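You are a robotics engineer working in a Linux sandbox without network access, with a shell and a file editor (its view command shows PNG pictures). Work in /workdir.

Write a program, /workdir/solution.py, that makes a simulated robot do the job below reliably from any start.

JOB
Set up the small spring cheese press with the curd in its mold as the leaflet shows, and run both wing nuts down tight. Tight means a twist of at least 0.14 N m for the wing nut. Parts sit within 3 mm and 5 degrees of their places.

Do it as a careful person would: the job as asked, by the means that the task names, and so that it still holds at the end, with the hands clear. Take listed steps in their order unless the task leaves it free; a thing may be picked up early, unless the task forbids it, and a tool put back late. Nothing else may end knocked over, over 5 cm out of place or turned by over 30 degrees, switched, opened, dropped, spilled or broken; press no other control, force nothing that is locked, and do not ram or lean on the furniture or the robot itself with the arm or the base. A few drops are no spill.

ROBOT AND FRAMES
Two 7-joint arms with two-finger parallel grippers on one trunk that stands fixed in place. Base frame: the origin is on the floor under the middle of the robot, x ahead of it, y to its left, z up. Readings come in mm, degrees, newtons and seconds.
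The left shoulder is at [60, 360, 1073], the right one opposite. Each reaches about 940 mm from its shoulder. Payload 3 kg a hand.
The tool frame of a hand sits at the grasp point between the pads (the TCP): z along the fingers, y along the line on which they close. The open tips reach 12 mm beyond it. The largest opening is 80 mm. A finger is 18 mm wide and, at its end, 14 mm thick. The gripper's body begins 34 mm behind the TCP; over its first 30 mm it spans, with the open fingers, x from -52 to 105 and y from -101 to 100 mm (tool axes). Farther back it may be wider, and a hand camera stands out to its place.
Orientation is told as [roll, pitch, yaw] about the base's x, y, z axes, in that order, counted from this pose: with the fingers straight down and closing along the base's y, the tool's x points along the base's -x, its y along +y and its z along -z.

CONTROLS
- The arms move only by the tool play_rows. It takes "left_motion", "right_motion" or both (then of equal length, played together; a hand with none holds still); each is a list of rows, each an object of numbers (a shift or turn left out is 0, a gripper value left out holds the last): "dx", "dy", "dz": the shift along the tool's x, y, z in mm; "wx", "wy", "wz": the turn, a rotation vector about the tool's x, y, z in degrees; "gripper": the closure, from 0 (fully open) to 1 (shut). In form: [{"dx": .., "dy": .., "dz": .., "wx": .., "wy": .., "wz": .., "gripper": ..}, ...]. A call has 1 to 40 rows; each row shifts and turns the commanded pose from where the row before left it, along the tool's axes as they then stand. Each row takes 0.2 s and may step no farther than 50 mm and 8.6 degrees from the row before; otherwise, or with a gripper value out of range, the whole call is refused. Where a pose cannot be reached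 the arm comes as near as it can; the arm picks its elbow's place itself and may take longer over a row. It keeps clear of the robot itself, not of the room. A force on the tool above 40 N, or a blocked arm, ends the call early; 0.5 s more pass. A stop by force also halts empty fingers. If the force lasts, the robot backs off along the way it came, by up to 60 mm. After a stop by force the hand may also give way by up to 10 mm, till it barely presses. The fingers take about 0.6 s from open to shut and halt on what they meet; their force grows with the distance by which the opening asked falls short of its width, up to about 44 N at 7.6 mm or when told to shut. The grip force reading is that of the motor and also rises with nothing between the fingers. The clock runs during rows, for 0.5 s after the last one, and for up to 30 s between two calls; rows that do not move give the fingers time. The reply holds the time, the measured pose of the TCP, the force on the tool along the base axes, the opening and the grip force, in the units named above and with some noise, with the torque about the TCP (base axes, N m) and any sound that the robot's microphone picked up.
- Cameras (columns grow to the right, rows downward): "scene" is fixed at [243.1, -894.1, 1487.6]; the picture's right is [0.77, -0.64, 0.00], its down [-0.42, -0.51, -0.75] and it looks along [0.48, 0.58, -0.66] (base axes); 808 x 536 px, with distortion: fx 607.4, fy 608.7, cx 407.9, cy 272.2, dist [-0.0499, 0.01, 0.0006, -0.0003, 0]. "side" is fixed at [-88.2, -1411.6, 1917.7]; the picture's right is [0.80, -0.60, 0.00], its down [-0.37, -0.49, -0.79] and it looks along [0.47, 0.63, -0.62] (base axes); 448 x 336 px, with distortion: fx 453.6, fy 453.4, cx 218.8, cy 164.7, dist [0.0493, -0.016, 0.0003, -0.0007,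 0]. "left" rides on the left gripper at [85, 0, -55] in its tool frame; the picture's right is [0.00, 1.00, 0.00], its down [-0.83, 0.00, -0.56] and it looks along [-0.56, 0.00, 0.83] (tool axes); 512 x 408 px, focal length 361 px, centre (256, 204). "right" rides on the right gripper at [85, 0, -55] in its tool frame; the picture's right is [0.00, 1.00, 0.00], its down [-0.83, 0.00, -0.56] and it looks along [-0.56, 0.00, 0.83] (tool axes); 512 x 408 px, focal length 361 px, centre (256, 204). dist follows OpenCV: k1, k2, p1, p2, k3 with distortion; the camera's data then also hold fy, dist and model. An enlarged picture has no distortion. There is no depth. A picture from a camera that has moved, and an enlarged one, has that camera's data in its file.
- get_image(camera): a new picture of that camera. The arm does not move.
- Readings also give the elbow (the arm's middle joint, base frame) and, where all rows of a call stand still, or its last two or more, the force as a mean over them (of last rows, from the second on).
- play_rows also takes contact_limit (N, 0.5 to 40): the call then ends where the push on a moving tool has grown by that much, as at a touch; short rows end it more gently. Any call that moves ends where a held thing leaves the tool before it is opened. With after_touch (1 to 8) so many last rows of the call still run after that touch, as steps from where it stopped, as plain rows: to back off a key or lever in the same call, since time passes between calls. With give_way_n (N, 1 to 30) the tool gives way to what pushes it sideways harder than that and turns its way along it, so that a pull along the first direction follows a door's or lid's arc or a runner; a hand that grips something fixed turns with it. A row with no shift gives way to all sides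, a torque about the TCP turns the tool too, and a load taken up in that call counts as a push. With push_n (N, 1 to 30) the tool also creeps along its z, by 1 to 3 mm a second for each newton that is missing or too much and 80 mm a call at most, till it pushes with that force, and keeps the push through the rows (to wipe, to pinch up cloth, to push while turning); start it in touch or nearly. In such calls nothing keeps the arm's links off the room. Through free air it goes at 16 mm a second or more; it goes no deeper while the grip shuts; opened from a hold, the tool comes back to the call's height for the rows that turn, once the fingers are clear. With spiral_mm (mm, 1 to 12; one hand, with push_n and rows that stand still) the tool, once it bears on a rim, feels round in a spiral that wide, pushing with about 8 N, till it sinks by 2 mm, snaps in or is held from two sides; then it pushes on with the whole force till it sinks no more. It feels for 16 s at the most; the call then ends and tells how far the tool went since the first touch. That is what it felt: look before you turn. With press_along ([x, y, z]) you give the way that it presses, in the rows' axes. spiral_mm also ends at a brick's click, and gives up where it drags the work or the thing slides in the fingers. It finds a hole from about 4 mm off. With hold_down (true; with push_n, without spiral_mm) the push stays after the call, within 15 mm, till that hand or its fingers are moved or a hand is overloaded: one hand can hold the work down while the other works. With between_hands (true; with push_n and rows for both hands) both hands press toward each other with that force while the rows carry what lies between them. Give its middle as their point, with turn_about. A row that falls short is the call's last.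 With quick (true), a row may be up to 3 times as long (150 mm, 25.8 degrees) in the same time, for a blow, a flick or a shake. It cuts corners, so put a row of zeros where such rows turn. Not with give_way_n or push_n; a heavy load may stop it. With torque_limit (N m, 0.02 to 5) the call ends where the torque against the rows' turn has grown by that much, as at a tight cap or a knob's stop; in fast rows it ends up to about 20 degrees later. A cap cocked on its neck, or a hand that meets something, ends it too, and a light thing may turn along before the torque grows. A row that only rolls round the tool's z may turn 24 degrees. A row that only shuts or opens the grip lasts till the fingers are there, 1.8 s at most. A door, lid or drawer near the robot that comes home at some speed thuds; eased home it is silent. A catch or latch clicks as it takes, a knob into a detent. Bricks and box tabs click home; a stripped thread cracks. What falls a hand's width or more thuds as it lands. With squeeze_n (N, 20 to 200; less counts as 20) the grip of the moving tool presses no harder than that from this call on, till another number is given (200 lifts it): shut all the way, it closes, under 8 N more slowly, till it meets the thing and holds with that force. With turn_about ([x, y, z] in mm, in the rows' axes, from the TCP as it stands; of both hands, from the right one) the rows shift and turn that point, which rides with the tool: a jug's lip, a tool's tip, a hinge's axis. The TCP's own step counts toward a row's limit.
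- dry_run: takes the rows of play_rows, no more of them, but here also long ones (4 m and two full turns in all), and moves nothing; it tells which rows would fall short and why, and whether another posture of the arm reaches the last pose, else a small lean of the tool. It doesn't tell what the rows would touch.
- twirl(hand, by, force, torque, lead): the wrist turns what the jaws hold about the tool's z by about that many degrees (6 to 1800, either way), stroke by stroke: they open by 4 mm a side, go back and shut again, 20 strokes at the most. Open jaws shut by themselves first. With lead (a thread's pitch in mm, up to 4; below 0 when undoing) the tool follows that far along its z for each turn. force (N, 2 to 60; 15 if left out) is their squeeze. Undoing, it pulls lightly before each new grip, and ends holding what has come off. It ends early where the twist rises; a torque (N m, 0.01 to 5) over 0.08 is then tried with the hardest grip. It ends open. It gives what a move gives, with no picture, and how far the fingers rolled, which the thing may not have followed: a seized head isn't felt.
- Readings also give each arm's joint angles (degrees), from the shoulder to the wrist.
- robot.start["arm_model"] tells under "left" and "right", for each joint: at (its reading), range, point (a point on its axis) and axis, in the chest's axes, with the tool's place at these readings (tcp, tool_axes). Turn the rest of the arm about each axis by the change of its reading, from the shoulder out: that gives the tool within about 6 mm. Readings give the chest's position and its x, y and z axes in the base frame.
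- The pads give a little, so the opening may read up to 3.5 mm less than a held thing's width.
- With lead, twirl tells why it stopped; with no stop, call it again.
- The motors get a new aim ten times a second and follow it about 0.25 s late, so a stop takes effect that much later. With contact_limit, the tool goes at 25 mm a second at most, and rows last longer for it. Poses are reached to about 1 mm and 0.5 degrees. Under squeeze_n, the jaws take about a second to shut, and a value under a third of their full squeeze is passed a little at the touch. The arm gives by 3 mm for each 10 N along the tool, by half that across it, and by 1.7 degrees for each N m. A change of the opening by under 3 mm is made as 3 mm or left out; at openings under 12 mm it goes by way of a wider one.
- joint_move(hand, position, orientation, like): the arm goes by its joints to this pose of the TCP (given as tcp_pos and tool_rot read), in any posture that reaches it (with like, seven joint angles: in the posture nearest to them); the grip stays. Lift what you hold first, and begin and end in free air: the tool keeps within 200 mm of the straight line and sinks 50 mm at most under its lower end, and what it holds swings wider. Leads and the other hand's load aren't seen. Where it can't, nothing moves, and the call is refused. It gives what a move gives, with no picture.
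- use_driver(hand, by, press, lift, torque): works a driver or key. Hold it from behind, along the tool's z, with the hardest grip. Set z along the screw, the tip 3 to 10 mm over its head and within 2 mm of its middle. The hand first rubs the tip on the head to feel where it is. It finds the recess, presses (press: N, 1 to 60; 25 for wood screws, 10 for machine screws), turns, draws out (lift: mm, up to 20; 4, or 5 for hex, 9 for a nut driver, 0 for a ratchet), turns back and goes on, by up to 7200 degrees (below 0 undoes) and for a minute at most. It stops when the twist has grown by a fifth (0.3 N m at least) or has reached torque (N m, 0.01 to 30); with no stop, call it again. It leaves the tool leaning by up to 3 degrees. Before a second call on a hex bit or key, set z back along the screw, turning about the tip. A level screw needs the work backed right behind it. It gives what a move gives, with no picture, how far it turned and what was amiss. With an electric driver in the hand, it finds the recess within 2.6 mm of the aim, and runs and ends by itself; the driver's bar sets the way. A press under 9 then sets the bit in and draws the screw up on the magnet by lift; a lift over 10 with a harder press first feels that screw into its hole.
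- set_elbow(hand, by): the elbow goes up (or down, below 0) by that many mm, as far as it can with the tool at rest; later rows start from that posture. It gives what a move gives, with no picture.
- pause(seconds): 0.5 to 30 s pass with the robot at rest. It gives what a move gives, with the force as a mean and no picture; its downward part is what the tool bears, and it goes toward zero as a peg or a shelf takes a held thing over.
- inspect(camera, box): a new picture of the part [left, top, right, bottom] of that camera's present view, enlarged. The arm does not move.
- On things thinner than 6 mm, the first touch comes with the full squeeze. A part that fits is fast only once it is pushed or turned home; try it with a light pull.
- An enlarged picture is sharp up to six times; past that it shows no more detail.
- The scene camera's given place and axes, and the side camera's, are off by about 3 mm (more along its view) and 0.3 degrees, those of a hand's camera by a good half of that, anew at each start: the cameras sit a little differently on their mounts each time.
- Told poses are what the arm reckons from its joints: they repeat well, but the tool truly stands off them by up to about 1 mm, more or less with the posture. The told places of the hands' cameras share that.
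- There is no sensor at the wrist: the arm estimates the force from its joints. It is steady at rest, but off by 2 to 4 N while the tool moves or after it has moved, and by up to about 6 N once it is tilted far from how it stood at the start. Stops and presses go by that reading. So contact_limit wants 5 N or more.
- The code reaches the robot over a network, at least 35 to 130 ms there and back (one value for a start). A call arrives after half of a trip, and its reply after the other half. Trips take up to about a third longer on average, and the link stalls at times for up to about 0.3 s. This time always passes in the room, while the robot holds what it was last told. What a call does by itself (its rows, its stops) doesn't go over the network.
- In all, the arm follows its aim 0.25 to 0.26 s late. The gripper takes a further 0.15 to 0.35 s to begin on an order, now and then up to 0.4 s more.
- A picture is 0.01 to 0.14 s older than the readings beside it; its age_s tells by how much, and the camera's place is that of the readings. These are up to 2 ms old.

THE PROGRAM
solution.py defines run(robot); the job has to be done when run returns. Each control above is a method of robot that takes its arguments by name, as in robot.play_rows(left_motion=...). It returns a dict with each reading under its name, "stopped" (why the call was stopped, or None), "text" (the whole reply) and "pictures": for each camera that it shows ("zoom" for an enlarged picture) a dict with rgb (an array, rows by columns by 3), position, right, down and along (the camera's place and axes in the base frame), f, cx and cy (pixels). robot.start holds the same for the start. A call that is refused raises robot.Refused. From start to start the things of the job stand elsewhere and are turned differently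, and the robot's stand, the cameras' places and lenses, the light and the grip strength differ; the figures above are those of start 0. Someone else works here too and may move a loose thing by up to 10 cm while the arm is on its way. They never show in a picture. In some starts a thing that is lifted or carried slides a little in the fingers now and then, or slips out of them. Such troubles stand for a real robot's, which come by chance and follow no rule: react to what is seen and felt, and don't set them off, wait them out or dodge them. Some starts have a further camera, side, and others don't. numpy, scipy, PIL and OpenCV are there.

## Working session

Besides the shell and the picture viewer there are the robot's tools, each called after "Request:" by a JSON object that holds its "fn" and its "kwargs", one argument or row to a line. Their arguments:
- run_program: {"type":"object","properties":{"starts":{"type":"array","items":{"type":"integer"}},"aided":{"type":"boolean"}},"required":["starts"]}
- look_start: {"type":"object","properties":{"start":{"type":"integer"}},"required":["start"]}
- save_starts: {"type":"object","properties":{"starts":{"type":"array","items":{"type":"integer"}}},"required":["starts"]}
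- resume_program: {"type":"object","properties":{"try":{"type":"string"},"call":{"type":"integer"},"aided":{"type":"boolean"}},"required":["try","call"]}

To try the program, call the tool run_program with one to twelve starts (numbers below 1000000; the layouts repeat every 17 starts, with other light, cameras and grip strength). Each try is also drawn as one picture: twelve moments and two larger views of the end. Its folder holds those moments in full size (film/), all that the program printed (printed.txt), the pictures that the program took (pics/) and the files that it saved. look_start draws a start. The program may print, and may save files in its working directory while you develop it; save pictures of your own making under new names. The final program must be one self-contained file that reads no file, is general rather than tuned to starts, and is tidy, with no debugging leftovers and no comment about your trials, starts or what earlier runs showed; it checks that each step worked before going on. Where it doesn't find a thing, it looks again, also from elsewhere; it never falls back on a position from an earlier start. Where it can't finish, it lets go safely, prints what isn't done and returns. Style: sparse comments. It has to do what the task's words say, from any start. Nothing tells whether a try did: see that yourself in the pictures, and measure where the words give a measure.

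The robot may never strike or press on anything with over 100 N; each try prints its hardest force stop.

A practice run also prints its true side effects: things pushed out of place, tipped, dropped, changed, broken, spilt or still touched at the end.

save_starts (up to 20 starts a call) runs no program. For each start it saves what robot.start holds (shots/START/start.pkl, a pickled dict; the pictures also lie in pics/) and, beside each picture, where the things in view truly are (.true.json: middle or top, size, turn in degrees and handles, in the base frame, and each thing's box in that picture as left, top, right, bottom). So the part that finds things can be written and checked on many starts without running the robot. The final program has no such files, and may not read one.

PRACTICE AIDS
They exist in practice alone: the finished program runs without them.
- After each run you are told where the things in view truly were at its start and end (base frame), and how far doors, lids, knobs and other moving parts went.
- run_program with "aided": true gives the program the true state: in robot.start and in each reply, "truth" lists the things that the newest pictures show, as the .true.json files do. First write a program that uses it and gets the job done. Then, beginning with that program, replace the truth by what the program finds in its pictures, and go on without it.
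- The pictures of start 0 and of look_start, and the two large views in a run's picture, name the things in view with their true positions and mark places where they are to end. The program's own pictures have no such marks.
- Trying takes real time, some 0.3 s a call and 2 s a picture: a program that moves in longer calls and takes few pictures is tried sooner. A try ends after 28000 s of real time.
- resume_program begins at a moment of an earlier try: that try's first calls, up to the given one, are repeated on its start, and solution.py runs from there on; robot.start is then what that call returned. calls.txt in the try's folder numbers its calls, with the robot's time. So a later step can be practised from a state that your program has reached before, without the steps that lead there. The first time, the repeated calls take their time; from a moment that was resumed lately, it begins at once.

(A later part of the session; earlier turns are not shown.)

```bash
cd /workdir; cat src/d_arm.py src/g_look.py
```

```text
# ---------------------------------------------------------------- the arms

PLUMB_TILT = 34.2
CAMERA = pose([85, 0, -55], turn([0, 1, 0], -PLUMB_TILT) @ turn(UP, 90))
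TIP, FULLY_OPEN = 12.0, 80.0
UPPER_ARM, FOREARM, FOREARM_BEND, WRIST_BACK, WRIST_SIDE = 326.6, 392.8, 12.1, 207.0, 88.0

PALM = Shape([Block([(-21, -34), (21, -34), (31, -60), (31, -106), (-31, -106), (-31, -60)], -101, 101, axis=1),
              Block.box((-53, -20), (-30, 30), (-80, -44.5)),
              Block([(20, -52), (94.5, -48.5), (106, -65), (106, -100), (20, -100)], -15, 15, axis=1),
              Block.box((-46, 46), (-92, 92), (-148, -106)),
              Tube(0, 52, -200, -106)])


class Trouble(Exception):
    """A step did not work out."""


@functools.lru_cache(None)
def fingers(width):
    solids = []
    for side in (-1, 1):
        def y(out):
            return side * (width / 2 + out)
        solids.append(Block([(y(0), -6.5), (y(0), TIP), (y(14.5), TIP), (y(14.5), -6.5)], -9, 9, axis=0))
        solids.append(Block([(y(8), -6.5), (y(15.5), -6.5), (y(23), -34), (y(8), -34)], -10.5, 10.5, axis=0))
    return Shape(solids)


def finger_marks(width):
    """The edges of the pads that the hand's own camera sees."""
    seam, back, front, rear = 9.5, 14.2, 9.0, -6.3
    lines = [((seam, rear + 1), (seam, front - 1.5)), ((back, rear + 1), (back, front - 1.5)),
             ((2, front), (back - 1, front)), ((1, rear), (seam, rear)), ((back, rear), (back + 1.6, rear))]
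    return Shape([Block.box((-9, 9), (-1, 1), (-1, 1))], step=0.7,
                 lines=[[(9, side * (width / 2 + y), z) for y, z in line] for side in (-1, 1) for line in lines])


def twist(T):
    return bearing(align(T[:3, 2], -UP) @ T[:3, 1]) - 90


def slant(T):
    return 180 - lean(T)


def row(A, B):
    step = inverse(A) @ B
    return dict(zip(('dx', 'dy', 'dz', 'wx', 'wy', 'wz'), map(float, np.r_[step[:3, 3], rotvec(step[:3, :3])])))


class Arm:
    """tool is where the hand is and aim where it was sent; a held thing has the pose load in the tool's frame."""

    def __init__(self, robot, side):
        self.robot, self.side = robot, side
        model = robot.start['arm_model'][side]
        self.shoulder = np.array(robot.start['chest position']) + model['point'][0]
        self.mid_roll = np.mean(model['range'][6]) * (1 if side == 'left' else -1)
        self.lens = robot.get_image(camera=side)['pictures'][side]
        self.mount, self.offset = np.zeros(3), np.zeros(3)
        self.held = self.load = self.held_width = None
        self.read(robot.start)
        self.aim = self.tool

    def read(self, reply):
        def value(name):
            return np.array(reply[f'{self.side}_{name}'], float)
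        turned = Rotation.from_euler('xyz', value('tool_rot'), degrees=True).as_matrix()
        self.tool = pose(value('tcp_pos') + self.offset, turned @ tool_axes(0))
        self.force, self.elbow, self.width = value('wrist_force'), value('elbow'), float(value('grip_width'))
        self.stopped = reply['stopped']
        self.reply = reply

    def posture(self, tools):
        """Wrist point, forearm direction and roll of the last joint, with the elbow up."""
        x, y, z, tcp = np.moveaxis(tools[..., :3, :], -1, 0)
        forearm = unit(tcp - self.shoulder) - 0.6 * UP
        for _ in range(5):
            out = unit(forearm - dot(forearm, z)[..., None] * z)
            wrist = tcp - WRIST_BACK * z - WRIST_SIDE * out
            line = wrist - self.shoulder
            span = np.linalg.norm(line, axis=-1, keepdims=True)
            cosine = (span ** 2 + FOREARM ** 2 - UPPER_ARM ** 2) / (2 * span * FOREARM)
            rise = np.arcsin(line[..., 2:] / span) - np.arccos(np.minimum(cosine, 1)) - np.radians(FOREARM_BEND)
            forearm = unit(line * (1 - UP)) * np.cos(rise) + UP * np.sin(rise)
        return wrist, forearm, wrap(np.degrees(np.arctan2(-dot(out, y), -dot(out, x))) - self.mid_roll)

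    def strain(self, tools):
        """0 for an easy pose, more near the limits of the arm, infinite beyond them."""
        wrist, forearm, roll = self.posture(tools)
        z = tools[..., :3, 2]
        outward = unit((wrist - self.shoulder) * (1 - UP))
        facing = dot(unit(tools[..., :3, 3] - WRIST_BACK * z - wrist), unit(outward - dot(outward, z)[..., None] * z))
        room = np.array([(UPPER_ARM + FOREARM - 5 - np.linalg.norm(wrist - self.shoulder, axis=-1)) / 35,
                         (150 - np.abs(roll)) / 30, (between(forearm, z) - 10) / 12, (facing - 0.3) / 0.3])
        return np.where(room.min(0) < 0, np.inf, 2 * (np.maximum(1 - room, 0) ** 2).sum(0))

    def links(self, tools):
        """The middles of balls that cover the wrist and the forearm."""
        wrist, forearm, _ = self.posture(tools)
        across = unit(np.cross(forearm, tools[..., :3, 2]))
        return np.stack([wrist - back * forearm + side * across for back in (0, 70, 140) for side in (-65, 0, 65)], -2)

    def glide(self, A, B, stride, swing=7.5):
        """Poses along a straight line, turning the way round that the wrist allows."""
        spin = wrap(twist(B) - twist(A))
        bearings = [bearing(T[:3, 3] - self.shoulder) for T in (A, B)]
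        allowed = self.posture(B)[2] - self.posture(A)[2] + wrap(bearings[1] - bearings[0])
        if abs(spin) > 20:
            spin += 360 * round((allowed - spin) / 360)
        leans = [rotvec(align(-UP, T[:3, 2])) for T in (A, B)]
        turned = np.hypot(spin, length(leans[1] - leans[0])) * 1.08
        count = int(max(length(B[:3, 3] - A[:3, 3]) / stride, turned / swing)) + 1
        return [pose(A[:3, 3] + t * (B[:3, 3] - A[:3, 3]),
                     Rotation.from_rotvec(leans[0] + t * (leans[1] - leans[0]), degrees=True).as_matrix()
                     @ tool_axes(twist(A) + t * spin)) for t in np.r_[(np.arange(count) + 0.5) / count, 1]]

    def track(self, goals, stride, swing=7.5):
        poses = [self.aim]
        for goal in goals:
            poses += self.glide(poses[-1], goal, stride, swing)
        return poses

    def reaches(self, goals):
        poses = self.track(goals, 250, 45)
        rows = [row(A, B) for A, B in zip(poses, poses[1:])]
        try:
            return 'every row is in reach' in self.robot.dry_run(**{f'{self.side}_motion': rows[:40]})['text']
        except self.robot.Refused:
            return False

    def play(self, rows, **options):
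        """Plays rows and tells whether all of them ran."""
        for first in range(0, len(rows), 40):
            self.read(self.robot.play_rows(**{f'{self.side}_motion': rows[first:first + 40]}, **options))
            if self.stopped:
                break
        if self.stopped or 'push_n' in options:
            self.aim = self.tool
        return not self.stopped

    def follow(self, poses, **options):
        self.aim = poses[-1]
        return self.play([row(A, B) for A, B in zip(poses, poses[1:])], **options)

    def move(self, *goals):
        """Goes through free air."""
        stride = 25 if self.held and self.held.kind in ('base', 'curd') else 45
        poses = self.track(goals, stride)
        if not self.follow(poses + poses[-1:]):
            raise Trouble(self.stopped)
        if length(self.tool[:3, 3] - self.aim[:3, 3]) > 4 or apart(self.tool, self.aim) > 3:
            self.aim = self.tool
            raise Trouble('the hand fell short of its aim')

    def settle(self, goal):
        """Goes to a pose and trims away what the hand stands off it."""
        self.move(goal)
        for _ in range(2):
            if length((goal - self.tool)[:2, 3]) > 0.4 or apart(goal, self.tool) > 0.45:
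                aim = goal @ inverse(self.tool) @ self.aim
                self.follow([self.aim, raised(aim, 3), aim, aim])

    def lower(self, level, slow_over=4.0, limit=7):
        """Sinks to a height, slowly at the end, and tells whether nothing was in the way."""
        depth = self.tool[2, 3] - level
        slow = np.clip(depth, 0, slow_over)
        depths = np.r_[np.arange(0, depth - slow, 4), np.arange(depth - slow, depth, 1.5), depth, depth]
        start, above = self.aim, self.aim[2, 3] - self.tool[2, 3]
        free = self.follow(list(raised(start, -depths)), contact_limit=limit)
        if not free:
            self.aim = raised(start, self.tool[2, 3] + above - start[2, 3])
        return free

    def rest(self, seconds):
        self.read(self.robot.pause(seconds=seconds))
        if length((self.aim - self.tool)[:3, 3]) > 2.5 or apart(self.aim, self.tool) > 2:
            self.aim = self.tool

    def raise_elbow(self):
        plane = unit(np.cross(self.posture(self.tool)[0] - self.shoulder, UP))
        if abs((self.elbow - self.shoulder) @ plane) > 45:
            self.read(self.robot.set_elbow(hand=self.side, by=250))
            self.aim = self.tool

    def grip(self, width, **options):
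        return self.play([{'gripper': float(np.clip(1 - width / FULLY_OPEN, 0, 1))}], **options)

    def calibrate(self, views):
        """Finds how the camera sits on its mount from where it sees the fingers."""
        views = [View(v.rgb, CAMERA, v.f, v.centre) for v in views]
        marks = finger_marks(self.width)
        starts = [pose(CAMERA[:3, :3] @ p) for p in itertools.product((-3, 0, 3), (-3, 0, 3), (-4, 0, 4))]
        found = best_fit([Fit(marks, T, views, (4, 4, 4, 0.01, 0.01, 0.01), 0.01) for T in starts], (1.0, 0.6, 0.4, 0.25, 0.2))
        self.mount = -found.pose[:3, 3]
        return found.score

    def sight(self, tool, covers=(), past_load=True):
        own = [(fingers(round(self.width)), tool, 0.9)]
        if self.held and past_load:
            own.append((self.held.shape, tool @ self.load, 1.5))
        return Sight(tool @ shifted(CAMERA, self.mount), self.lens['f'], (self.lens['cx'], self.lens['cy']),
                     self.lens['rgb'].shape[1::-1], own + list(covers))

    def view(self, point=None, radius=0.0, covers=(), past_load=True):
        """A picture of the hand camera, enlarged round a point if one is given."""
        if point is None:
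            shot = self.robot.get_image(camera=self.side)['pictures'][self.side]
        else:
            sight = self.sight(self.tool)
            half = sight.size / 2 * np.clip(radius * sight.f / max(sight.depth(point), 20) / (sight.size[1] / 2), 1 / 6, 1)
            middle = np.clip(sight.project(point), half, sight.size - half)
            box = [int(round(v)) for v in np.r_[middle - half, middle + half]]
            shot = self.robot.inspect(camera=self.side, box=box)['pictures']['zoom']
        axes = Rotation.from_matrix(np.c_[shot['right'], shot['down'], shot['along']]).as_matrix()
        told, self.tool = self.tool, pose(shot['position'], axes) @ inverse(CAMERA)
        # The readings stand a little off the camera's place; keep them in step with it.
        drift = 0.3 * np.clip((self.tool - told)[:3, 3], -1, 1)
        self.offset, self.aim = self.offset + drift, shifted(self.aim, drift)
        sight = self.sight(self.tool, covers, past_load)
        return View(shot['rgb'], sight.camera, shot['f'], (shot['cx'] - 0.5, shot['cy'] - 0.5), sight.covers)


# ---------------------------------------------------------------- moving and looking

PARKING = {'left': (450, 450, 1080), 'right': (450, -450, 1080)}
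SURVEY = {'left': (-30, 110, 250), 'right': (-170, -320, -470, -620)}
SURVEY_ROWS, SURVEY_HEIGHT = (670, 850), 1100
SURE, SEEN = 0.33, 0.25


class Lost(Trouble):
    """A thing is not where it was."""

    def __init__(self, thing):
        super().__init__(f'the {thing.kind} is not where it was')
        self.thing = thing


class Looker:
    """Moves the two hands over the table, one at a time, and keeps track of the things on it."""

    def __init__(self, robot):
        self.robot, self.scene = robot, None
        self.arms = [Arm(robot, side) for side in ('left', 'right')]

    def park(self, arm):
        if length(arm.aim[:3, 3] - PARKING[arm.side]) > 10:
            self.go(arm, pose(PARKING[arm.side], tool_axes(0)))

    def travel(self, arm, goal):
        for other in self.arms:
            if other is not arm:
                self.park(other)
        self.go(arm, goal)

    def headroom(self, arm, tools, margin):
        terrain = self.scene.terrain(without=[arm.held])
        room = terrain.headroom(arm, tools, [arm.width], margin)
        if arm.held:
            room = np.minimum(room, terrain.gap(apply_all(tools @ arm.load, arm.held.shape.skin(8)), margin + 2))
        return room

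    def over(self, arm, goals):
        """A way through the goals that rises over whatever stands between them."""
        if not self.scene:
            return goals
        line = np.array(arm.track(goals, 12, 5))
        room = self.headroom(arm, line, 10)
        if room.min() > 12:
            return goals
        level = (line[:, 2, 3] - room).max() + 18
        return [raised(T, max(level - T[2, 3], 0)) for T in [arm.aim] + goals] + goals[-1:]

    def go(self, arm, goal):
        easy = pose(np.r_[arm.shoulder[:2] + 620 * unit((goal[:3, 3] - arm.shoulder)[:2]), goal[2, 3] + 60], tool_axes(twist(goal)))
        for goals in ([goal], [easy, goal], [pose(PARKING[arm.side], tool_axes(0)), goal]):
            way = self.over(arm, goals)
            if np.isfinite(arm.strain(np.array(arm.track(way, 40, 15)[3:-1] or way))).all() and arm.reaches(way):
                break
        else:
            way = self.over(arm, [goal])
            if not arm.reaches(way):
                arm.raise_elbow()
                raise Trouble('the arm finds no way there')
        arm.move(*way)
        arm.raise_elbow()

    def survey(self, near=None, shift=(0, 0)):
        """Plumb views of the whole table, or of the part near a point."""
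        views = []
        for arm in self.arms:
            ys, (front, back) = SURVEY[arm.side], SURVEY_ROWS
            eyes = np.array([(front, y, SURVEY_HEIGHT) for y in ys] + [(back, y, SURVEY_HEIGHT) for y in ys[::-1]]) + np.r_[shift, 0]
            marks = []
            for eye in (e for e in eyes if near is None or length((e - near)[:2]) < 230):
                tools = np.array([pose(eye - R @ CAMERA[:3, 3], R) for R in (tool_axes(yaw, PLUMB_TILT) for yaw in ALL_ROUND)])
                self.travel(arm, tools[(3 * arm.strain(tools) + np.abs(arm.posture(tools)[2] - arm.posture(arm.tool)[2]) / 180).argmin()])
                if not self.scene and len(marks) < 6:
                    marks += [arm.view(apply(arm.tool, [9, side * 48, 2]), 20) for side in (-1, 1)]
                views.append((arm, arm.view(), arm.mount))
            if marks:
                arm.calibrate(marks)
        for arm, view, mount in views:
            view.shift(view.camera[:3, :3] @ CAMERA[:3, :3].T @ (arm.mount - mount))
        return Mosaic([view for _, view, _ in views])

    def vantages(self, arm, thing, turns, covers):
        """The cost and the two tool poses, alike in their turn, that show a thing best from either side."""
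        spots = np.array([(u * d, v * d, d) for d in np.add((100, 135, 185, 255), 1.2 * thing.shape.radius)
                          for u in (-0.36, -0.2, 0, 0.2, 0.36) for v in (-0.3, -0.1, 0.1)])
        tools = np.array([shifted(pose(thing.middle, R), -apply(CAMERA, spots) @ R.T) for R in turns])
        costs = arm.strain(tools) + spots[:, 2] / 130 + np.abs(spots[:, 1] / spots[:, 2] + 0.1)
        ok = np.isfinite(costs)
        costs[ok] += np.where(self.headroom(arm, tools[ok], 8) < 10, np.inf, 0)
        aside = np.outer((1, -1), 3 * spots[:, 0] / spots[:, 2])
        turning = apart(tools[:, 0], arm.tool) / 150
        best = np.inf, []
        for i in np.argsort((costs[:, None] + aside).min(-1).sum(-1) + turning)[:3]:
            for j in np.flatnonzero(np.isfinite(costs[i])):
                sight = arm.sight(tools[i, j], covers)
                whole = thing.shape.edges(apply(inverse(thing.pose), sight.eye))[0]
                costs[i, j] += 5 * (1 - len(sight.outline(thing.shape, thing.pose)[0]) / len(whole)) ** 1.5
            total = (costs[i] + aside).min(-1).sum() + turning[i]
            if total < best[0]:
                best = total, sorted(tools[i, (costs[i] + aside).argmin(-1)], key=lambda T: length((T - arm.tool)[:3, 3]))
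        return best

    def picture(self, arm, thing):
        return arm.view(thing.middle, 1.15 * thing.shape.radius + 12, self.scene.covers(thing.middle, [thing, arm.held]))

    def examine(self, thing, arm=None, axes=None):
        """Two close pictures of a thing, by the given arm and with its tool's axes as given if that can be."""
        covers = self.scene.covers(thing.middle, [thing] + [a.held for a in self.arms])
        cost, tools = self.vantages(arm, thing, [axes], covers) if arm else (np.inf, [])
        if cost > 8:
            turns = [tool_axes(yaw, tilt) for yaw in ALL_ROUND[::2] for tilt in (15, PLUMB_TILT)]
            for other in [arm] if arm else self.arms:
                found = self.vantages(other, thing, turns, covers)
                extra = 2 + length((thing.middle - other.tool[:3, 3])[:2]) / 300
                if found[0] + extra < cost:
                    cost, tools, arm = found[0] + extra, found[1], other
        if not tools:
            raise Trouble(f'no hand can look at the {thing.kind}')
        views = []
        for tool in tools:
            self.travel(arm, tool)
            views.append(self.picture(arm, thing))
        return views

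    def recognise(self, thing, views):
        """Finds in close pictures how a loose thing rests."""
        kind, middle = thing.kind, thing.middle
        guesses = [thing.pose]
        if kind == 'base':
            rod = apply(thing.pose, [*RODS[0], 0])
            guesses = [rotated(self.scene.on_table(thing.pose), turn(UP, yaw), rod) for yaw in (0, -6, 6, -12, 12)]
        starts = [shifted(T, (x, y, 0)) for T in guesses for x, y in itertools.product((0, -7, 7), repeat=2)]
        if kind in LEANS:
            point = colour_middle(kind, middle, views) if kind in COLOURS else middle
            starts += resting_poses(kind, point, np.unique(self.scene.floors(point, 0.6 * thing.shape.radius)))
        T, score = identify(kind, starts, views)
        if score < SEEN:
            raise Lost(thing)
        if kind == 'base':
            self.scene.move_press(T @ inverse(thing.pose))
        thing.pose = T

    def take_stock(self, mosaic, kind):
        """Adds the things of a kind that show in a survey, and tells whether all are known now."""
        missing = STOCK[kind] - len(self.scene.all(kind))
        for T, score in self.scene.candidates(kind, mosaic, missing + 3):
            thing = Thing(kind, T)
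            if missing and not any(t.claims(kind, thing.middle) for t in self.scene.things):
                self.scene.things.append(thing)
                try:
                    if score < SURE or kind in ('nut', 'spring'):
                        self.recognise(thing, self.examine(thing))
                    missing -= 1
                except Trouble:
                    self.scene.things.remove(thing)
        return not missing

    def search(self, kind, near=None):
        for where in ([{'near': near}] if near is not None else []) + [{}, {'shift': (-60, 70)}, {'shift': (25, -70)}]:
            if self.take_stock(self.survey(**where), kind):
                return
        raise Trouble(f'no {kind} is to be found')

    def look_round(self):
        mosaic = self.survey()
        self.scene = Scene(mosaic)
        for kind in STOCK:
            self.take_stock(mosaic, kind)
            if kind == 'mold board' and self.scene.things:
                self.scene.table = float(np.mean([t.pose[2, 3] for t in self.scene.things]))
```

```bash
cd /workdir; cat src/f_plan.py
```

```text
# ---------------------------------------------------------------- planning

ALL_ROUND = tuple(range(0, 360, 15))

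# The turns at which the jaws may close on each thing, and its holds: the point pinched, the width there, its depth on the pads.
HOLDS = {'base': (ALL_ROUND, [((0, 0, ROD_TOP - 13), 8, 3)]),
         'dish': (ALL_ROUND, [((0, y, z), 2, 7) for z in (17, 20) for y in (-47, 47)]),
         'mold': (ALL_ROUND, [((0, 0, z), 58.5, 3) for z in (48, 32)]),
         'curd': (ALL_ROUND, [((0, 0, z), 49.5, 6) for z in (34, 22)]),
         'follower': (ALL_ROUND, [((0, 0, 26), 16, 6), ((0, 0, 7), 50.7, 6)]),
         'pusher': (ALL_ROUND, [((0, 0, z), 47, 3) for z in (20, 15)]),
         'bar': ((0, 180), [((x, 0, 7.5), 32, 5.5) for x in (0, -15, 15)]),
         'cup': (ALL_ROUND, [((0, 0, 6), 25, 7)]),
         'spring': (ALL_ROUND, [((0, 0, z), 16.6, 5) for z in (20, 14)]),
         'washer': (ALL_ROUND, [((0, 0, 1.25), 25, 8.5)]),
         'nut': ((90, 270), [((0, 0, 13), 38.5, 5)])}
# Things that lie may also be taken by their ends: the middle between these, the width there and the depth on the pads.
ENDS = {'mold': (30, 60, 0), 'curd': (21, 42, 0), 'pusher': (15, 30, 0), 'cup': (5.5, 11, 4), 'spring': (14, 28, 5), 'nut': (7.2, 14.4, 5)}
SHOVE, TRAIL = 45, 160

Grasp = collections.namedtuple('Grasp', 'cost arm tool width opening')
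Release = collections.namedtuple('Release', 'cost tool fall final')
# Poses where a thing is to go, their costs, how far it may be let fall there, and from what height it comes down.
Goal = collections.namedtuple('Goal', 'poses costs fall rise')


def spun(T, angles):
    return T @ np.array([pose(R=turn(UP, a)) for a in angles])


def plumb_strain(arm, points):
    return arm.strain(shifted(spun(pose(R=tool_axes(0)), (0, 120, 240)), points[..., None, :])).min(-1)


@functools.lru_cache(None)
def ways_to_hold(kind):
    """Tool poses in the frame of a thing, with the widths held and their costs."""
    spins, holds = HOLDS[kind]
    axis = pose([*RODS[0], 0]) if kind == 'base' else pose()
    holds = [(spun(axis, spins) @ pose(pinch), width, depth, 0.3 * rank) for rank, (pinch, width, depth) in enumerate(holds)]
    if kind in ENDS:
        middle, width, depth = ENDS[kind]
        holds.append((np.array([pose(middle * UP, turn([1, 0, 0], a)) for a in (-90, 90)]), width, depth, 1.5))
    skin, ways = SHAPES[kind].skin(3), []
    for (frames, width, depth, cost), pitch in itertools.product(holds, range(-180, 180, 4)):
        tools = frames @ pose(R=tool_axes(0, pitch)) @ pose([0, 0, -depth])
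        points = apply(inverse(tools[0]), skin)
        if PALM.distance(points).min() > 3 and fingers(round(width + 14)).distance(points).min() > 1:
            ways.append((tools, width, cost))
    return ways


def squared_up(thing):
    """A thing's pose, turned about its own axis so that level jaws are among the ways to hold it."""
    T, axis = thing.pose, thing.pose[:3, 2]
    if 10 < lean(T) < 170 and (thing.shape.round or 50 < lean(T) < 130):
        level = unit(np.cross(UP, axis))
        level *= 1 if level @ T[:3, 0] > 0 else -1
        if thing.shape.round or between(level, T[:3, 0]) < 30:
            return pose(T[:3, 3], np.c_[level, np.cross(axis, level), axis])
    return T


class Planner:
    """Chooses how to take a thing and where to let it go; doubt shuffles the choices after a failure."""

    def __init__(self, scene, arms, thing, goal, doubt=0.0):
        self.scene, self.arms, self.thing, self.goal, self.doubt = scene, arms, thing, goal, doubt
        self.terrain = scene.terrain(without=[thing])
        self.ends = [T[:3, 3] for T in (goal.poses[:1] if goal else [t.pose for t in scene.reserved[-1:]])]
        self.random = np.random.default_rng(int(100 * doubt))

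    def jitter(self, costs):
        return costs + self.doubt * self.random.random(np.shape(costs))

    def looseness(self, tool, width):
        """The cost of catching the thing only with the rim of a pad."""
        x, y, z = apply(inverse(tool) @ self.thing.pose, self.thing.shape.skin(2)).T
        inside = np.minimum(TIP - z, 9 - np.abs(x))
        purchase = min(inside[np.abs(side * y - width / 2) < 4].max(initial=0) for side in (-1, 1))
        return max(5 - purchase, 0) ** 2 if purchase > 2.5 else np.inf

    def grasps(self, arm):
        frame, found = squared_up(self.thing), []
        way = min(length(arm.tool[:3, 3] - self.thing.middle) / 400, 1.2)
        for tools, width, cost in ways_to_hold(self.thing.kind):
            tools = frame @ tools
            tools = tools[(slant(tools) < 55) & (np.abs(tools[:, 2, 1]) < 0.4)]
            costs = cost + arm.strain(tools) + (slant(tools) / 45) ** 2 + (tools[:, 2, 1] / 0.25) ** 2 + apart(tools, arm.tool) / 150 + way
            tools, costs = tools[np.isfinite(costs)], self.jitter(costs[np.isfinite(costs)])
            options = []
            for spare in (14, 7) if len(tools) else ():
                widths = [width, min(width + spare, FULLY_OPEN)]
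                lift = np.maximum(0.3 - self.terrain.headroom(arm, tools, widths), 0)
                cramped = self.terrain.headroom(arm, tools, widths, 3) + lift < 0
                total = np.where(lift < 4.2, costs + 0.06 * lift ** 2 + cramped + (spare < 10), np.inf)
                i = total.argmin()
                tool = raised(tools[i], lift[i])
                if np.isfinite(total[i]):
                    options.append(Grasp(total[i] + self.looseness(tool, width), arm, tool, *widths))
            found += sorted((g for g in options if np.isfinite(g.cost)), key=lambda g: g.cost)[:1]
        return found

    def release(self, arm, load, width, goal, final):
        """The best of a goal's poses for a thing that sits in the hand as load does."""
        tools = goal.poses @ inverse(load)
        costs = goal.costs + np.maximum(arm.strain(tools), arm.strain(raised(tools, goal.rise))) + (slant(tools) / 40) ** 2
        if final and self.thing.kind == 'nut':
            costs = costs + np.abs(arm.posture(tools)[2] - 90) / 30 + np.where(slant(tools) > 5, np.inf, 0)
        costs = np.where(slant(tools) < 66, self.jitter(costs), np.inf)
        order = np.argsort(costs)[:np.isfinite(costs).sum()]
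        best = Release(np.inf, None, 0, final)
        for chunk in np.array_split(order[:1500], 1 + min(len(order), 1500) // 100):
            if not len(chunk) or costs[chunk[0]] > best.cost:
                break
            widths = [width, min(width + 8, FULLY_OPEN)]
            fall = np.maximum(0.8 - self.terrain.headroom(arm, tools[chunk], widths), 0)
            cramped = self.terrain.headroom(arm, tools[chunk], widths, 3) + fall < 0
            total = np.where(fall <= goal.fall, costs[chunk] + fall / goal.fall + 0.5 * cramped, np.inf)
            i = total.argmin()
            if total[i] < best.cost:
                best = Release(total[i], tools[chunk[i]], fall[i], final)
        return best

    def spots(self):
        """Flat, free places on the table and the boards, with their costs."""
        terrain, size = self.scene.terrain([self.thing], self.scene.reserved), self.thing.shape.radius
        rows, columns = self.scene.top.shape
        points = np.stack(np.meshgrid(np.arange(0, columns, 20), np.arange(0, rows, 20), [0.0]), -1).reshape(-1, 3)
        points[:, :2] += self.scene.origin
        points[:, 2] = terrain.height(points)
        lowest = terrain.height(points[:, None] + ring(size + 8, 0, count=12)[0]).min(1)
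        good = ((self.scene.inland(points) > size + 35) & (terrain.height(points, int(size + 14)) < lowest + 1.5)
                & (points[:, 2] < self.scene.table + BOARD + 2))
        points = points[good]
        costs = (sum(np.linalg.norm(points - p, axis=1) for p in [self.thing.middle] + self.ends) / 400 + np.maximum(1 - self.scene.inland(points) / 110, 0) * 3
                 + (terrain.height(points, 70) > points[:, 2] + 20) + (terrain.height(points, 110) > points[:, 2] + 90))
        costs += np.min([self.onward(points, 0, 0), self.onward(points, 180, 0)], axis=0).clip(0, 4)
        order = np.argsort(self.jitter(costs))[:60]
        return points[order], costs[order]

    def onward(self, points, yaw, tilt, terrain=None):
        """The cost of gripping again at these points: upright by an arm that reaches the goal, else by any."""
        tools = shifted(pose(R=tool_axes(yaw, tilt)), points + 17 * UP)
        costs = []
        for arm in self.arms:
            onward = 0 if tilt else sum(plumb_strain(arm, end) for end in self.ends)
            blocked = terrain.headroom(arm, tools, [self.thing.shape.radius * 2 + 10]) < 0 if terrain else False
            costs.append(np.where(blocked, np.inf, arm.strain(tools) + onward))
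        return np.min(costs, axis=0)

    @functools.lru_cache(None)
    def next_grips(self, rest):
        """For each turn and spot, the cost of the next grip on a thing left upright or lying."""
        terrain = self.scene.terrain([self.thing], self.scene.reserved)
        first, second = ([self.onward(self.spots[0], yaw + flip, tilt if rest else 0, terrain) for yaw in ALL_ROUND]
                         for flip, tilt in ((0, 46), (180, -30)))
        return np.minimum(first, second)

    def rests(self, load, rest):
        """Poses for setting a held thing down, upright or lying, to take it afresh."""
        shape = self.thing.shape
        turned = {tilt: pose(R=tool_axes(0, tilt)) @ load for tilt in range(-32, 52, 4)}
        misses = {tilt: np.hypot(lean(T) - rest, 0 if shape.round else 0.4 * (between(T[:3, 0], UP) - 90)) for tilt, T in turned.items()}
        allowed = 25 if rest else STEADY[self.thing.kind]
        tilts = sorted((t for t in misses if misses[t] < allowed), key=lambda t: (misses[t] / 12) ** 2 + (t / 45) ** 2)[:4]
        poses, costs = [np.zeros((0, 4, 4))], [np.zeros(0)]
        for tilt, yaw in itertools.product(tilts, ALL_ROUND):
            R = tool_axes(yaw, tilt) @ load[:3, :3]
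            origin = np.r_[-(R @ shape.middle)[:2], 0.3 - (shape.corners @ R.T)[:, 2].min()]
            poses.append(shifted(pose(origin, R), self.spots[0]))
            next_yaw = bearing(R[:, 2]) if rest else yaw
            costs.append(self.spots[1] + self.next_grips(rest)[round(next_yaw / 15) % 24] + 1.5 * (misses[tilt] / allowed) ** 2)
        return Goal(np.concatenate(poses), np.concatenate(costs), 2.0, 50)

    def stages(self):
        """Straight to the goal, else stood up on the way, else laid down the better way round."""
        if self.goal:
            yield 0, lambda load: self.goal
        if self.thing.kind != 'base':
            yield 5, lambda load: self.rests(load, 0)
            yield 11, lambda load: self.rests(load, 90)

    def onward_from(self, grasps, loads):
        best = np.inf, None, None
        for (toll, goal), (grasp, load) in itertools.product(self.stages(), list(zip(grasps, loads))):
            if toll + grasp.cost < best[0]:
                release = self.release(grasp.arm, load, grasp.width, goal(load), toll == 0)
                if toll + grasp.cost + release.cost < best[0]:
                    best = toll + grasp.cost + release.cost, grasp, release
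        return best[1:]

    def grasp(self):
        grasps = sorted((g for arm in self.arms for g in self.grasps(arm)), key=lambda g: g.cost)
        return self.onward_from(grasps, [inverse(g.tool) @ self.thing.pose for g in grasps])[0]

    def let_go(self, arm):
        return self.onward_from([Grasp(0, arm, arm.tool, arm.width, 0)], [arm.load])[1]

    def shove(self):
        """The arm and the ends of a level push with shut fingers that brings the thing into the open."""
        middle, skin = self.thing.middle, apply(self.thing.pose, self.thing.shape.skin(2))
        skin[:, 2] = np.maximum(skin[:, 2], self.terrain.height(skin[skin[:, 2].argmin()]))
        best = np.inf, None
        for way in ALL_ROUND:
            along, across = ((skin - middle) @ heading(way + a) for a in (0, 90))
            end = middle + SHOVE * heading(way)
            if self.scene.inland(end) < 30 or min(self.terrain.gap(skin + d * heading(way), 0) for d in range(10, SHOVE + 10, 5)) < -3:
                continue
            crowded = np.mean([self.terrain.height(end, int(self.thing.shape.radius) + m) > skin[:, 2].min() + 5 for m in range(0, 30, 5)])
            crowded += max(1 - self.scene.inland(end) / 70, 0)
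            line = middle + np.outer(np.linspace(along.min() - 14, along[np.abs(across) < 14].min() - 9 + SHOVE, 12), heading(way))
            for arm, flip, tilt in itertools.product(self.arms, (0, 180), (0, 20)):
                tools = shifted(pose(R=tool_axes(way + flip, tilt)), line)
                tools = raised(tools, 1.5 - self.terrain.headroom(arm, tools, [0]).min())
                bite = skin[np.abs(across) < 10, 2].max() - tools[0, 2, 3] + TIP
                cost = self.jitter(arm.strain(tools).max() + 4 * crowded + 6 / bite + tilt / 20) if bite > 1.5 else np.inf
                if cost < best[0]:
                    best = cost, (arm, tools[0], tools[-1], end)
        return best[1]


def in_the_way(scene, arms, path):
    """The small things that the base would run into, or that would lie too close to its rods to be taken."""
    for thing in scene.things:
        gaps = [base.distance(apply(thing.pose, thing.shape.corners)).min() for base in path]
        if thing.shape.radius < 30 and min(gaps) < 150:
            planner = Planner(scene, arms, thing, None)
            planner.terrain = scene.terrain([scene.base, thing], path[-1:])
            cramped = gaps[-1] < 150 and (min((g.cost for arm in arms for g in planner.grasps(arm)), default=9) > 4.5
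                                          or (thing.kind == 'nut' and lean(thing.pose) > 20))
            if min(gaps) < 20 or cramped:
                yield thing


def site_costs(scene, arms, poses):
    """How hard it is for the arms to work from straight above on the base in each pose."""
    points = apply_all(poses, np.array([(*RODS[0], ROD_TOP), (*RODS[1], ROD_TOP), (0, 0, 60)]))
    strains = np.array([plumb_strain(arm, points) for arm in arms])
    beyond = np.linalg.norm(points[None, ..., :2] - np.array([arm.shoulder[:2] for arm in arms])[:, None, None], axis=-1) / 100
    strains = np.where(np.isfinite(strains), strains, beyond)
    return 2 * strains.sum(-1).min(0) + np.minimum(strains[..., :2].min(-1), 2).sum(0) + np.minimum(strains[..., 2], 1).sum(0)


def best_haul(scene, arms, doubt):
    """The poses through which to draw the base by its first rod, like a cart, if that brings it to a better place."""
    base, small = scene.base, [t for t in scene.things if t.shape.radius < 30]
    here = site_costs(scene, arms, base.pose[None])[0]
    if here < 2.5:
        return None
    terrain, cluttered = scene.terrain([base] + small), scene.terrain([base])
    xs, ys = (np.arange(0, n, 10) + o for n, o in zip(scene.top.shape[::-1], scene.origin))
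    targets = np.stack(np.meshgrid(xs, ys, [scene.table]), -1).reshape(-1, 3)
    outline, share, paths = base.shape.solids[0].skin(20), np.linspace(0, 1, 9), []
    for start in spun(base.pose, (0, 180)):
        rod, front = apply(start, [*RODS[0], 0]), bearing(-start[:3, 0])
        for way in targets[scene.inland(targets) > 50] - rod:
            off = np.radians(wrap(bearing(way) - front))
            if abs(off) < 1.7 and 15 < length(way) < 400:
                yaws = off - 2 * np.arctan(np.tan(off / 2) * np.exp(-length(way) * share / TRAIL))
                moves = np.tile(pose(rod), (len(share), 1, 1))
                moves[:, :3, :3] = Rotation.from_rotvec(np.outer(yaws, UP)).as_matrix()
                paths.append(shifted(moves @ pose(-rod) @ start, np.outer(share, way)))
    paths = np.array(paths).reshape(-1, len(share), 4, 4)
    swept, sites = apply_all(paths[:, 1:], outline), site_costs(scene, arms, paths[:, -1])
    useful = (sites < here - 1) & (terrain.height(swept, 3).max((1, 2)) < scene.table + 3) & (scene.inland(swept[:, -1]).min(1) > 22)
    paths, swept = paths[useful], swept[useful]
    costs = (sites[useful] + np.linalg.norm((paths[:, -1] - paths[:, 0])[:, :3, 3], axis=1) / 400
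             + sum((terrain.height(swept[:, 2:], margin).max(2) > scene.table + 3).mean(1) for margin in (10, 20, 35))
             + 1.5 * (cluttered.height(swept, 25) > terrain.height(swept, 25) + 1).any((1, 2))
             + np.maximum(1 - scene.inland(swept[:, -1]).min(1) / 50, 0) + doubt * np.random.default_rng(0).random(len(paths)))
    return paths[costs.argmin()] if len(paths) else None
```

```bash
cd /workdir; cat src/e_find.py; ls runs | tail -8
```

```text
# ---------------------------------------------------------------- finding things

def likeness(kind, tones):
    mean, spread = COLOURS[kind]
    return np.exp(-0.5 * (((tones - np.float32(mean)) / np.float32(spread)) ** 2).sum(-1))


def colour_overlap(kind, T, views):
    """How well the patch of a kind's colour matches the outline of the thing."""
    if kind not in COLOURS:
        return 1.0
    shape, back = SHAPES[kind], inverse(T)
    middle = apply(T, shape.middle)
    grid = np.stack(np.meshgrid(*2 * [np.linspace(-1.25, 1.25, 28)]), -1).reshape(-1, 2) * shape.radius
    both, either = 0.0, 1e-6
    for view in views:
        points = middle + grid @ view.camera[:3, :2].T
        pixels = view.project(points)
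        keep = view.inside(pixels) & ~view.covered(points)
        if keep.any():
            beyond = points[keep] + 2 * shape.radius * unit(points[keep] - view.eye)
            inside = shape.hides(apply(back, beyond), apply(back, view.eye), 0.0)
            coloured = np.minimum(likeness(kind, sample(view.tones, pixels[keep][None])[0]) / 0.15, 1)
            both, either = both + np.minimum(inside, coloured).sum(), either + np.maximum(inside, coloured).sum()
    return both / either


def distance_inside(mask):
    return cv2.distanceTransform(mask.astype(np.uint8), cv2.DIST_L2, 5)


def look_up(grid, origin, points):
    x, y = np.moveaxis(points[..., :2] - origin + 0.5, -1, 0).astype(int)
    return grid[np.clip(y, 0, grid.shape[0] - 1), np.clip(x, 0, grid.shape[1] - 1)]


class Mosaic:
    """Plumb views laid together on level planes, one cell to the mm."""

    def __init__(self, views):
        self.views = views
        eyes = np.array([v.eye[:2] for v in views])
        self.origin = eyes.min(0) - 170
        self.size = (eyes.max(0) + 170 - self.origin).astype(int)
        self.trust = [self.weights(v) for v in views]
        self.layers = {}

    @staticmethod
    def weights(view):
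        pixels = np.stack(np.meshgrid(*(np.arange(4, n, 8) for n in view.size)), -1)
        clear = ~view.covered(view.on_level(pixels.reshape(-1, 2), view.eye[2] - 300), 4.0).reshape(pixels.shape[:2])
        weight = clear * np.exp(-((pixels - view.centre) ** 2).sum(-1) / (0.42 * view.f) ** 2)
        weight[[0, -1]] = weight[:, [0, -1]] = 0
        return cv2.resize(weight.astype(np.float32), tuple(view.size))

    def flatten(self, view, image, z, cell=1):
        corners = np.float32([[0, 0], [1, 0], [1, 1], [0, 1]]) * view.size
        target = (view.on_level(corners, z)[:, :2] - self.origin) / cell
        H = cv2.getPerspectiveTransform(np.float32(corners), np.float32(target))
        return cv2.warpPerspective(image, H, tuple(self.size // cell))

    def layer(self, z):
        """Mean colours and mean edge directions (as doubled angles) at a height."""
        z = round(z)
        if z not in self.layers:
            total, weights, ones = 0.0, 0.005, np.ones(3, np.float32)
            for view, trust in zip(self.views, self.trust):
                tones, weight = self.flatten(view, view.tones, z), self.flatten(view, trust, z)[..., None]
                gx, gy = (cv2.Sobel(cv2.GaussianBlur(tones, (0, 0), 0.8), cv2.CV_32F, d, 1 - d) for d in (1, 0))
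                power = (gx * gx + gy * gy) @ ones + 0.08
                edges = [(gx * gx - gy * gy) @ ones / power, 2 * gx * gy @ ones / power]
                total, weights = total + weight * np.dstack([tones] + edges), weights + weight
            self.layers[z] = total / weights
        return self.layers[z]

    def sharpest_level(self, levels):
        """The height at which the views agree best."""
        details = [cv2.GaussianBlur(v.tones[..., 0], (0, 0), 1.5) - cv2.GaussianBlur(v.tones[..., 0], (0, 0), 5)
                   for v in self.views]
        details = [np.tanh(d / 0.02) * np.sqrt(t) for d, t in zip(details, self.trust)]

        def agreement(z):
            flat = np.array([self.flatten(v, d, z, 3) for v, d in zip(self.views, details)])
            return (flat.sum(0) ** 2).sum() / (flat ** 2).sum()
        return max(levels, key=agreement)

    def table_top(self, table):
        """How far each cell lies inside the wooden top, clear of floor, leaflet and cloth."""
        tones = cv2.blur(self.layer(table + BOARD)[..., :3], (5, 5))
        wood = (np.abs(tones) < [0.75, 0.2, 0.24]).all(-1) & (tones @ [-1, 3, 0] < 0.65) & tones.any(-1)
        wood = np.pad(cv2.medianBlur(wood.astype(np.uint8), 15), 60)
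        closed = (distance_inside(distance_inside(wood == 0) < 55) > 55).astype(np.uint8)
        cv2.floodFill(closed, None, (0, 0), 2)
        top = (closed != 2)[60:-60, 60:-60].astype(np.uint8)
        cold = cv2.medianBlur(((tones[..., 1] < -0.2) | (tones[..., 2] < -0.2)).astype(np.uint8), 7)
        for patch in cv2.findContours(cold, cv2.RETR_EXTERNAL, cv2.CHAIN_APPROX_SIMPLE)[0]:
            if patch[:, 0, 0].max() > self.size[0] - 12 and len(patch) > 20:
                cv2.fillConvexPoly(top, cv2.convexHull(patch), 0)
        return distance_inside(top)

    def by_colour(self, kind, z):
        like = np.clip(likeness(kind, self.layer(z)[..., :3]) / 0.3 - 0.4, 0, 1)
        size = SHAPES[kind].radius
        return cv2.GaussianBlur(like, (0, 0), size / 2) - cv2.GaussianBlur(like, (0, 0), size * 1.2)

    def by_edges(self, kind, z, yaw):
        shape = SHAPES[kind]
        cell = 1 + int(shape.radius / 45)
        edges = cv2.resize(self.layer(z)[..., 3:], None, fx=1 / cell, fy=1 / cell, interpolation=cv2.INTER_AREA)
        points, tangents = shape.edges(2000 * UP)
        top = np.abs(points[:, 2] - RIMS[kind][0]) < 2
        points, tangents = (a[top] @ turn(UP, yaw).T for a in (points, tangents))
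        half = int(np.abs(points[:, :2]).max() / cell) + 3
        kernel = np.zeros((2 * half + 1, 2 * half + 1, 2), np.float32)
        doubled = 2 * np.arctan2(tangents[:, 0], -tangents[:, 1])
        x, y = np.round(points[:, :2] / cell + half).astype(int).T
        np.add.at(kernel, (y, x), np.c_[np.cos(doubled), np.sin(doubled)] / len(points))
        kernel = cv2.GaussianBlur(kernel, (0, 0), 0.6)
        match = sum(cv2.filter2D(edges[..., i], -1, kernel[..., i], borderType=cv2.BORDER_CONSTANT) for i in (0, 1))
        return cv2.resize(match, tuple(self.size))

    def spots(self, kind, table):
        """The likely places for a kind of thing, best first: point, turn, the floor if that is told, and strength."""
        shape = SHAPES[kind]
        rim, floors = RIMS.get(kind, (0, []))
        yaws = [0] if shape.round else range(-180, 0, 3)
        maps = [((self.by_edges(kind, table + floor + rim, yaw), table + floor + rim, yaw, table + floor)
                 for floor in floors for yaw in yaws)]
        if kind in COLOURS:
            z = table + 6 + 0.6 * shape.height
            maps.append([(self.by_colour(kind, z), z, 0, None)])
        gap = int(min(0.8 * shape.radius, 40))
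        peaks = []
        for strength, z, yaw, floor in itertools.chain(*maps):
            highest = strength == cv2.dilate(strength, np.ones((gap, gap), np.uint8))
            for y, x in np.argwhere(highest & (strength > 0.1)):
                peaks.append((-strength[y, x], np.r_[self.origin + [x, y], z], yaw, floor))
        kept = []
        for strength, point, yaw, floor in sorted(peaks, key=lambda p: p[0]):
            if all(length((point - other)[:2]) > gap for other in kept):
                kept.append(point)
                yield point, yaw, floor, -strength


def colour_middle(kind, point, views):
    """The middle of the patch of a kind's colour near a point."""
    reach = 1.6 * SHAPES[kind].radius
    cells = point + np.stack(np.meshgrid(*2 * [np.linspace(-reach, reach, 41)], [0]), -1).reshape(-1, 3)
    like = np.mean([np.clip(likeness(kind, sample(v.tones, v.project(cells)[None])[0]) / 0.3 - 0.4, 0, 1) for v in views], axis=0)
    for _ in range(4):
        weight = like ** 2 * np.exp(-((cells - point) ** 2).sum(1) / (0.8 * reach) ** 2) + 1e-6
        point = weight @ cells / weight.sum()
    return point


def resting_poses(kind, point, floors, yaw=0.0):
    """The ways in which a thing may rest with its middle over a point."""
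    shape = SHAPES[kind]
    for tilt, floor in itertools.product(LEANS.get(kind, [0]), floors):
        if kind not in LEANS or (shape.round and tilt % 180 == 0):
            yaws = [yaw]
        else:
            yaws = range(0, 360 if tilt % 180 else 180, 30 if tilt > 45 or not shape.round else 60)
        for R in (turn(UP, y) @ turn([1, 0, 0], tilt) for y in yaws):
            position = np.r_[point[:2], 0] - R @ shape.middle
            position[2] = floor - (shape.corners @ R.T)[:, 2].min() if tilt else floor
            yield pose(position, R)


def identify(kind, starts, views):
    """The best pose of a thing from several guesses, and how well the pictures bear it out."""
    def merit(fit):
        return max(fit.gain, 0.01) * colour_overlap(kind, fit.pose, views) * (1.15 if lean(fit.pose) < 45 else 1)
    pixel = min(v.depth(starts[0][:3, 3]) / v.f for v in views)
    scales = [s for s in (3.0, 2.0, 1.2, 0.7, 0.4, 0.25) if s > 0.6 * pixel]
    loose = (8, 8, 0.02 if kind == 'base' else 3, 0.001, 0.001, 12) if kind in PLATFORMS else (8, 8, 3, 8, 8, 12)
    best = best_fit([Fit(SHAPES[kind], T, views, loose) for T in starts], scales, merit)
    return best.pose, best.score * colour_overlap(kind, best.pose, views) ** 0.5


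class Terrain:
    """The height of everything on the table, one cell to the mm."""

    def __init__(self, origin, ground, things):
        tops = np.zeros_like(ground)
        for corners in sorted((apply(t.pose, s.corners) for t in things for s in t.shape.solids), key=lambda c: c[:, 2].max()):
            outline = cv2.convexHull(np.int32(16 * (corners[:, :2] - origin)))
            cv2.fillConvexPoly(tops, outline, float(corners[:, 2].max()), shift=4)
        self.origin, self.maps = origin, {0: np.maximum(tops, ground)}

    def height(self, points, margin=0):
        """The greatest height within a margin of each point."""
        if margin not in self.maps:
            square = round(0.41 * margin)
            grown = cv2.dilate(self.maps[0], np.ones((2 * square + 1,) * 2, np.uint8))
            self.maps[margin] = cv2.dilate(grown, cv2.getStructuringElement(cv2.MORPH_CROSS, (3, 3)), iterations=margin - square)
        return look_up(self.maps[margin], self.origin, points)

    def gap(self, points, margin):
        return (points[..., 2] - self.height(points, margin)).min(-1)

    def headroom(self, arm, tools, widths, margin=0):
        """How far each tool pose could sink before the hand or the arm met something."""
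        tips, links = np.vstack([fingers(round(w)).skin(4) for w in widths]), arm.links(tools)
        return np.min([self.gap(apply_all(tools, tips), 2 + margin), self.gap(apply_all(tools, PALM.skin(12)), 7 + margin) - 2,
                       self.gap(links, 35) - 58, self.gap(links, 60) - 30], axis=0)


class Scene:
    """What is known to stand on the table."""

    def __init__(self, mosaic):
        self.things, self.reserved = [], []
        self.table = float(mosaic.sharpest_level(range(650, 850, 3))) - BOARD
        self.origin, self.top = mosaic.origin, mosaic.table_top(self.table)
        # The leaflet and whatever else lies beyond the bare top count as a steep bank.
        behind = np.arange(self.top.shape[1]) > np.argwhere(self.top > 0)[:, 1].mean()
        self.bank = np.float32(np.minimum(2.5 * distance_inside(self.top == 0), 200) * behind)

    def inland(self, points):
        return look_up(self.top, self.origin, points)

    def on_table(self, T):
        return pose(np.r_[T[:2, 3], self.table], turn(UP, bearing(T[:3, 0])))

    def all(self, kind):
        return [t for t in self.things if t.kind == kind]

    def loose(self, kind):
        return [t for t in self.all(kind) if not t.placed]

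    @property
    def base(self):
        return self.all('base')[0]

    def rod(self, index):
        return Thing('rod', self.base.pose @ pose([*RODS[index], ROD_TOP]))

    def move_press(self, move):
        for thing in self.things:
            if thing.placed or thing.kind == 'base':
                thing.pose = move @ thing.pose

    def terrain(self, without=(), also=()):
        return Terrain(self.origin, self.bank + np.float32(self.table), [t for t in self.things if t not in without] + list(also))

    def covers(self, point, without=()):
        return [(t.shape, t.pose, -0.8) for t in self.things
                if t not in without and length(t.middle - point) < t.shape.radius + 90]

    def floors(self, point, spread):
        """The heights of what lies under and round a point."""
        column = np.r_[point[:2], self.table] + np.vstack([np.zeros((1, 3)), ring(spread, 0, count=8)[0]])
        heights = np.full(len(column), self.table)
        for thing in self.things:
            if thing.kind in PLATFORMS:
                top = thing.pose[2, 3] + RIMS[thing.kind][0]
                heights[thing.distance(column + (top - 6 - self.table) * UP) < 0] = top
        return heights

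    def candidates(self, kind, mosaic, count):
        """Poses and scores of things of a kind that are not known yet, best first."""
        shape = SHAPES[kind]
        free = (spot for spot in mosaic.spots(kind, self.table)
                if self.inland(spot[0]) > 6 and not any(t.claims(kind, spot[0]) for t in self.things))
        found = []
        for point, yaw, floor, strength in itertools.islice(free, count):
            views = sorted((v for v in mosaic.views if v.sees(point)), key=lambda v: length((v.eye - point)[:2]))
            if views:
                floors = [floor] if floor else np.unique(self.floors(point, 0.6 * shape.radius))
                T, score = identify(kind, list(resting_poses(kind, point, floors, yaw)), views[:3 if shape.radius < 60 else 5])
                found.append((score * strength, T, score))
        return [f[1:] for f in sorted(found, key=lambda f: -f[0])]
015_start2
016_start0
016_start14
016_start2
016_start5
017_start0
017_start14
017_start2
```

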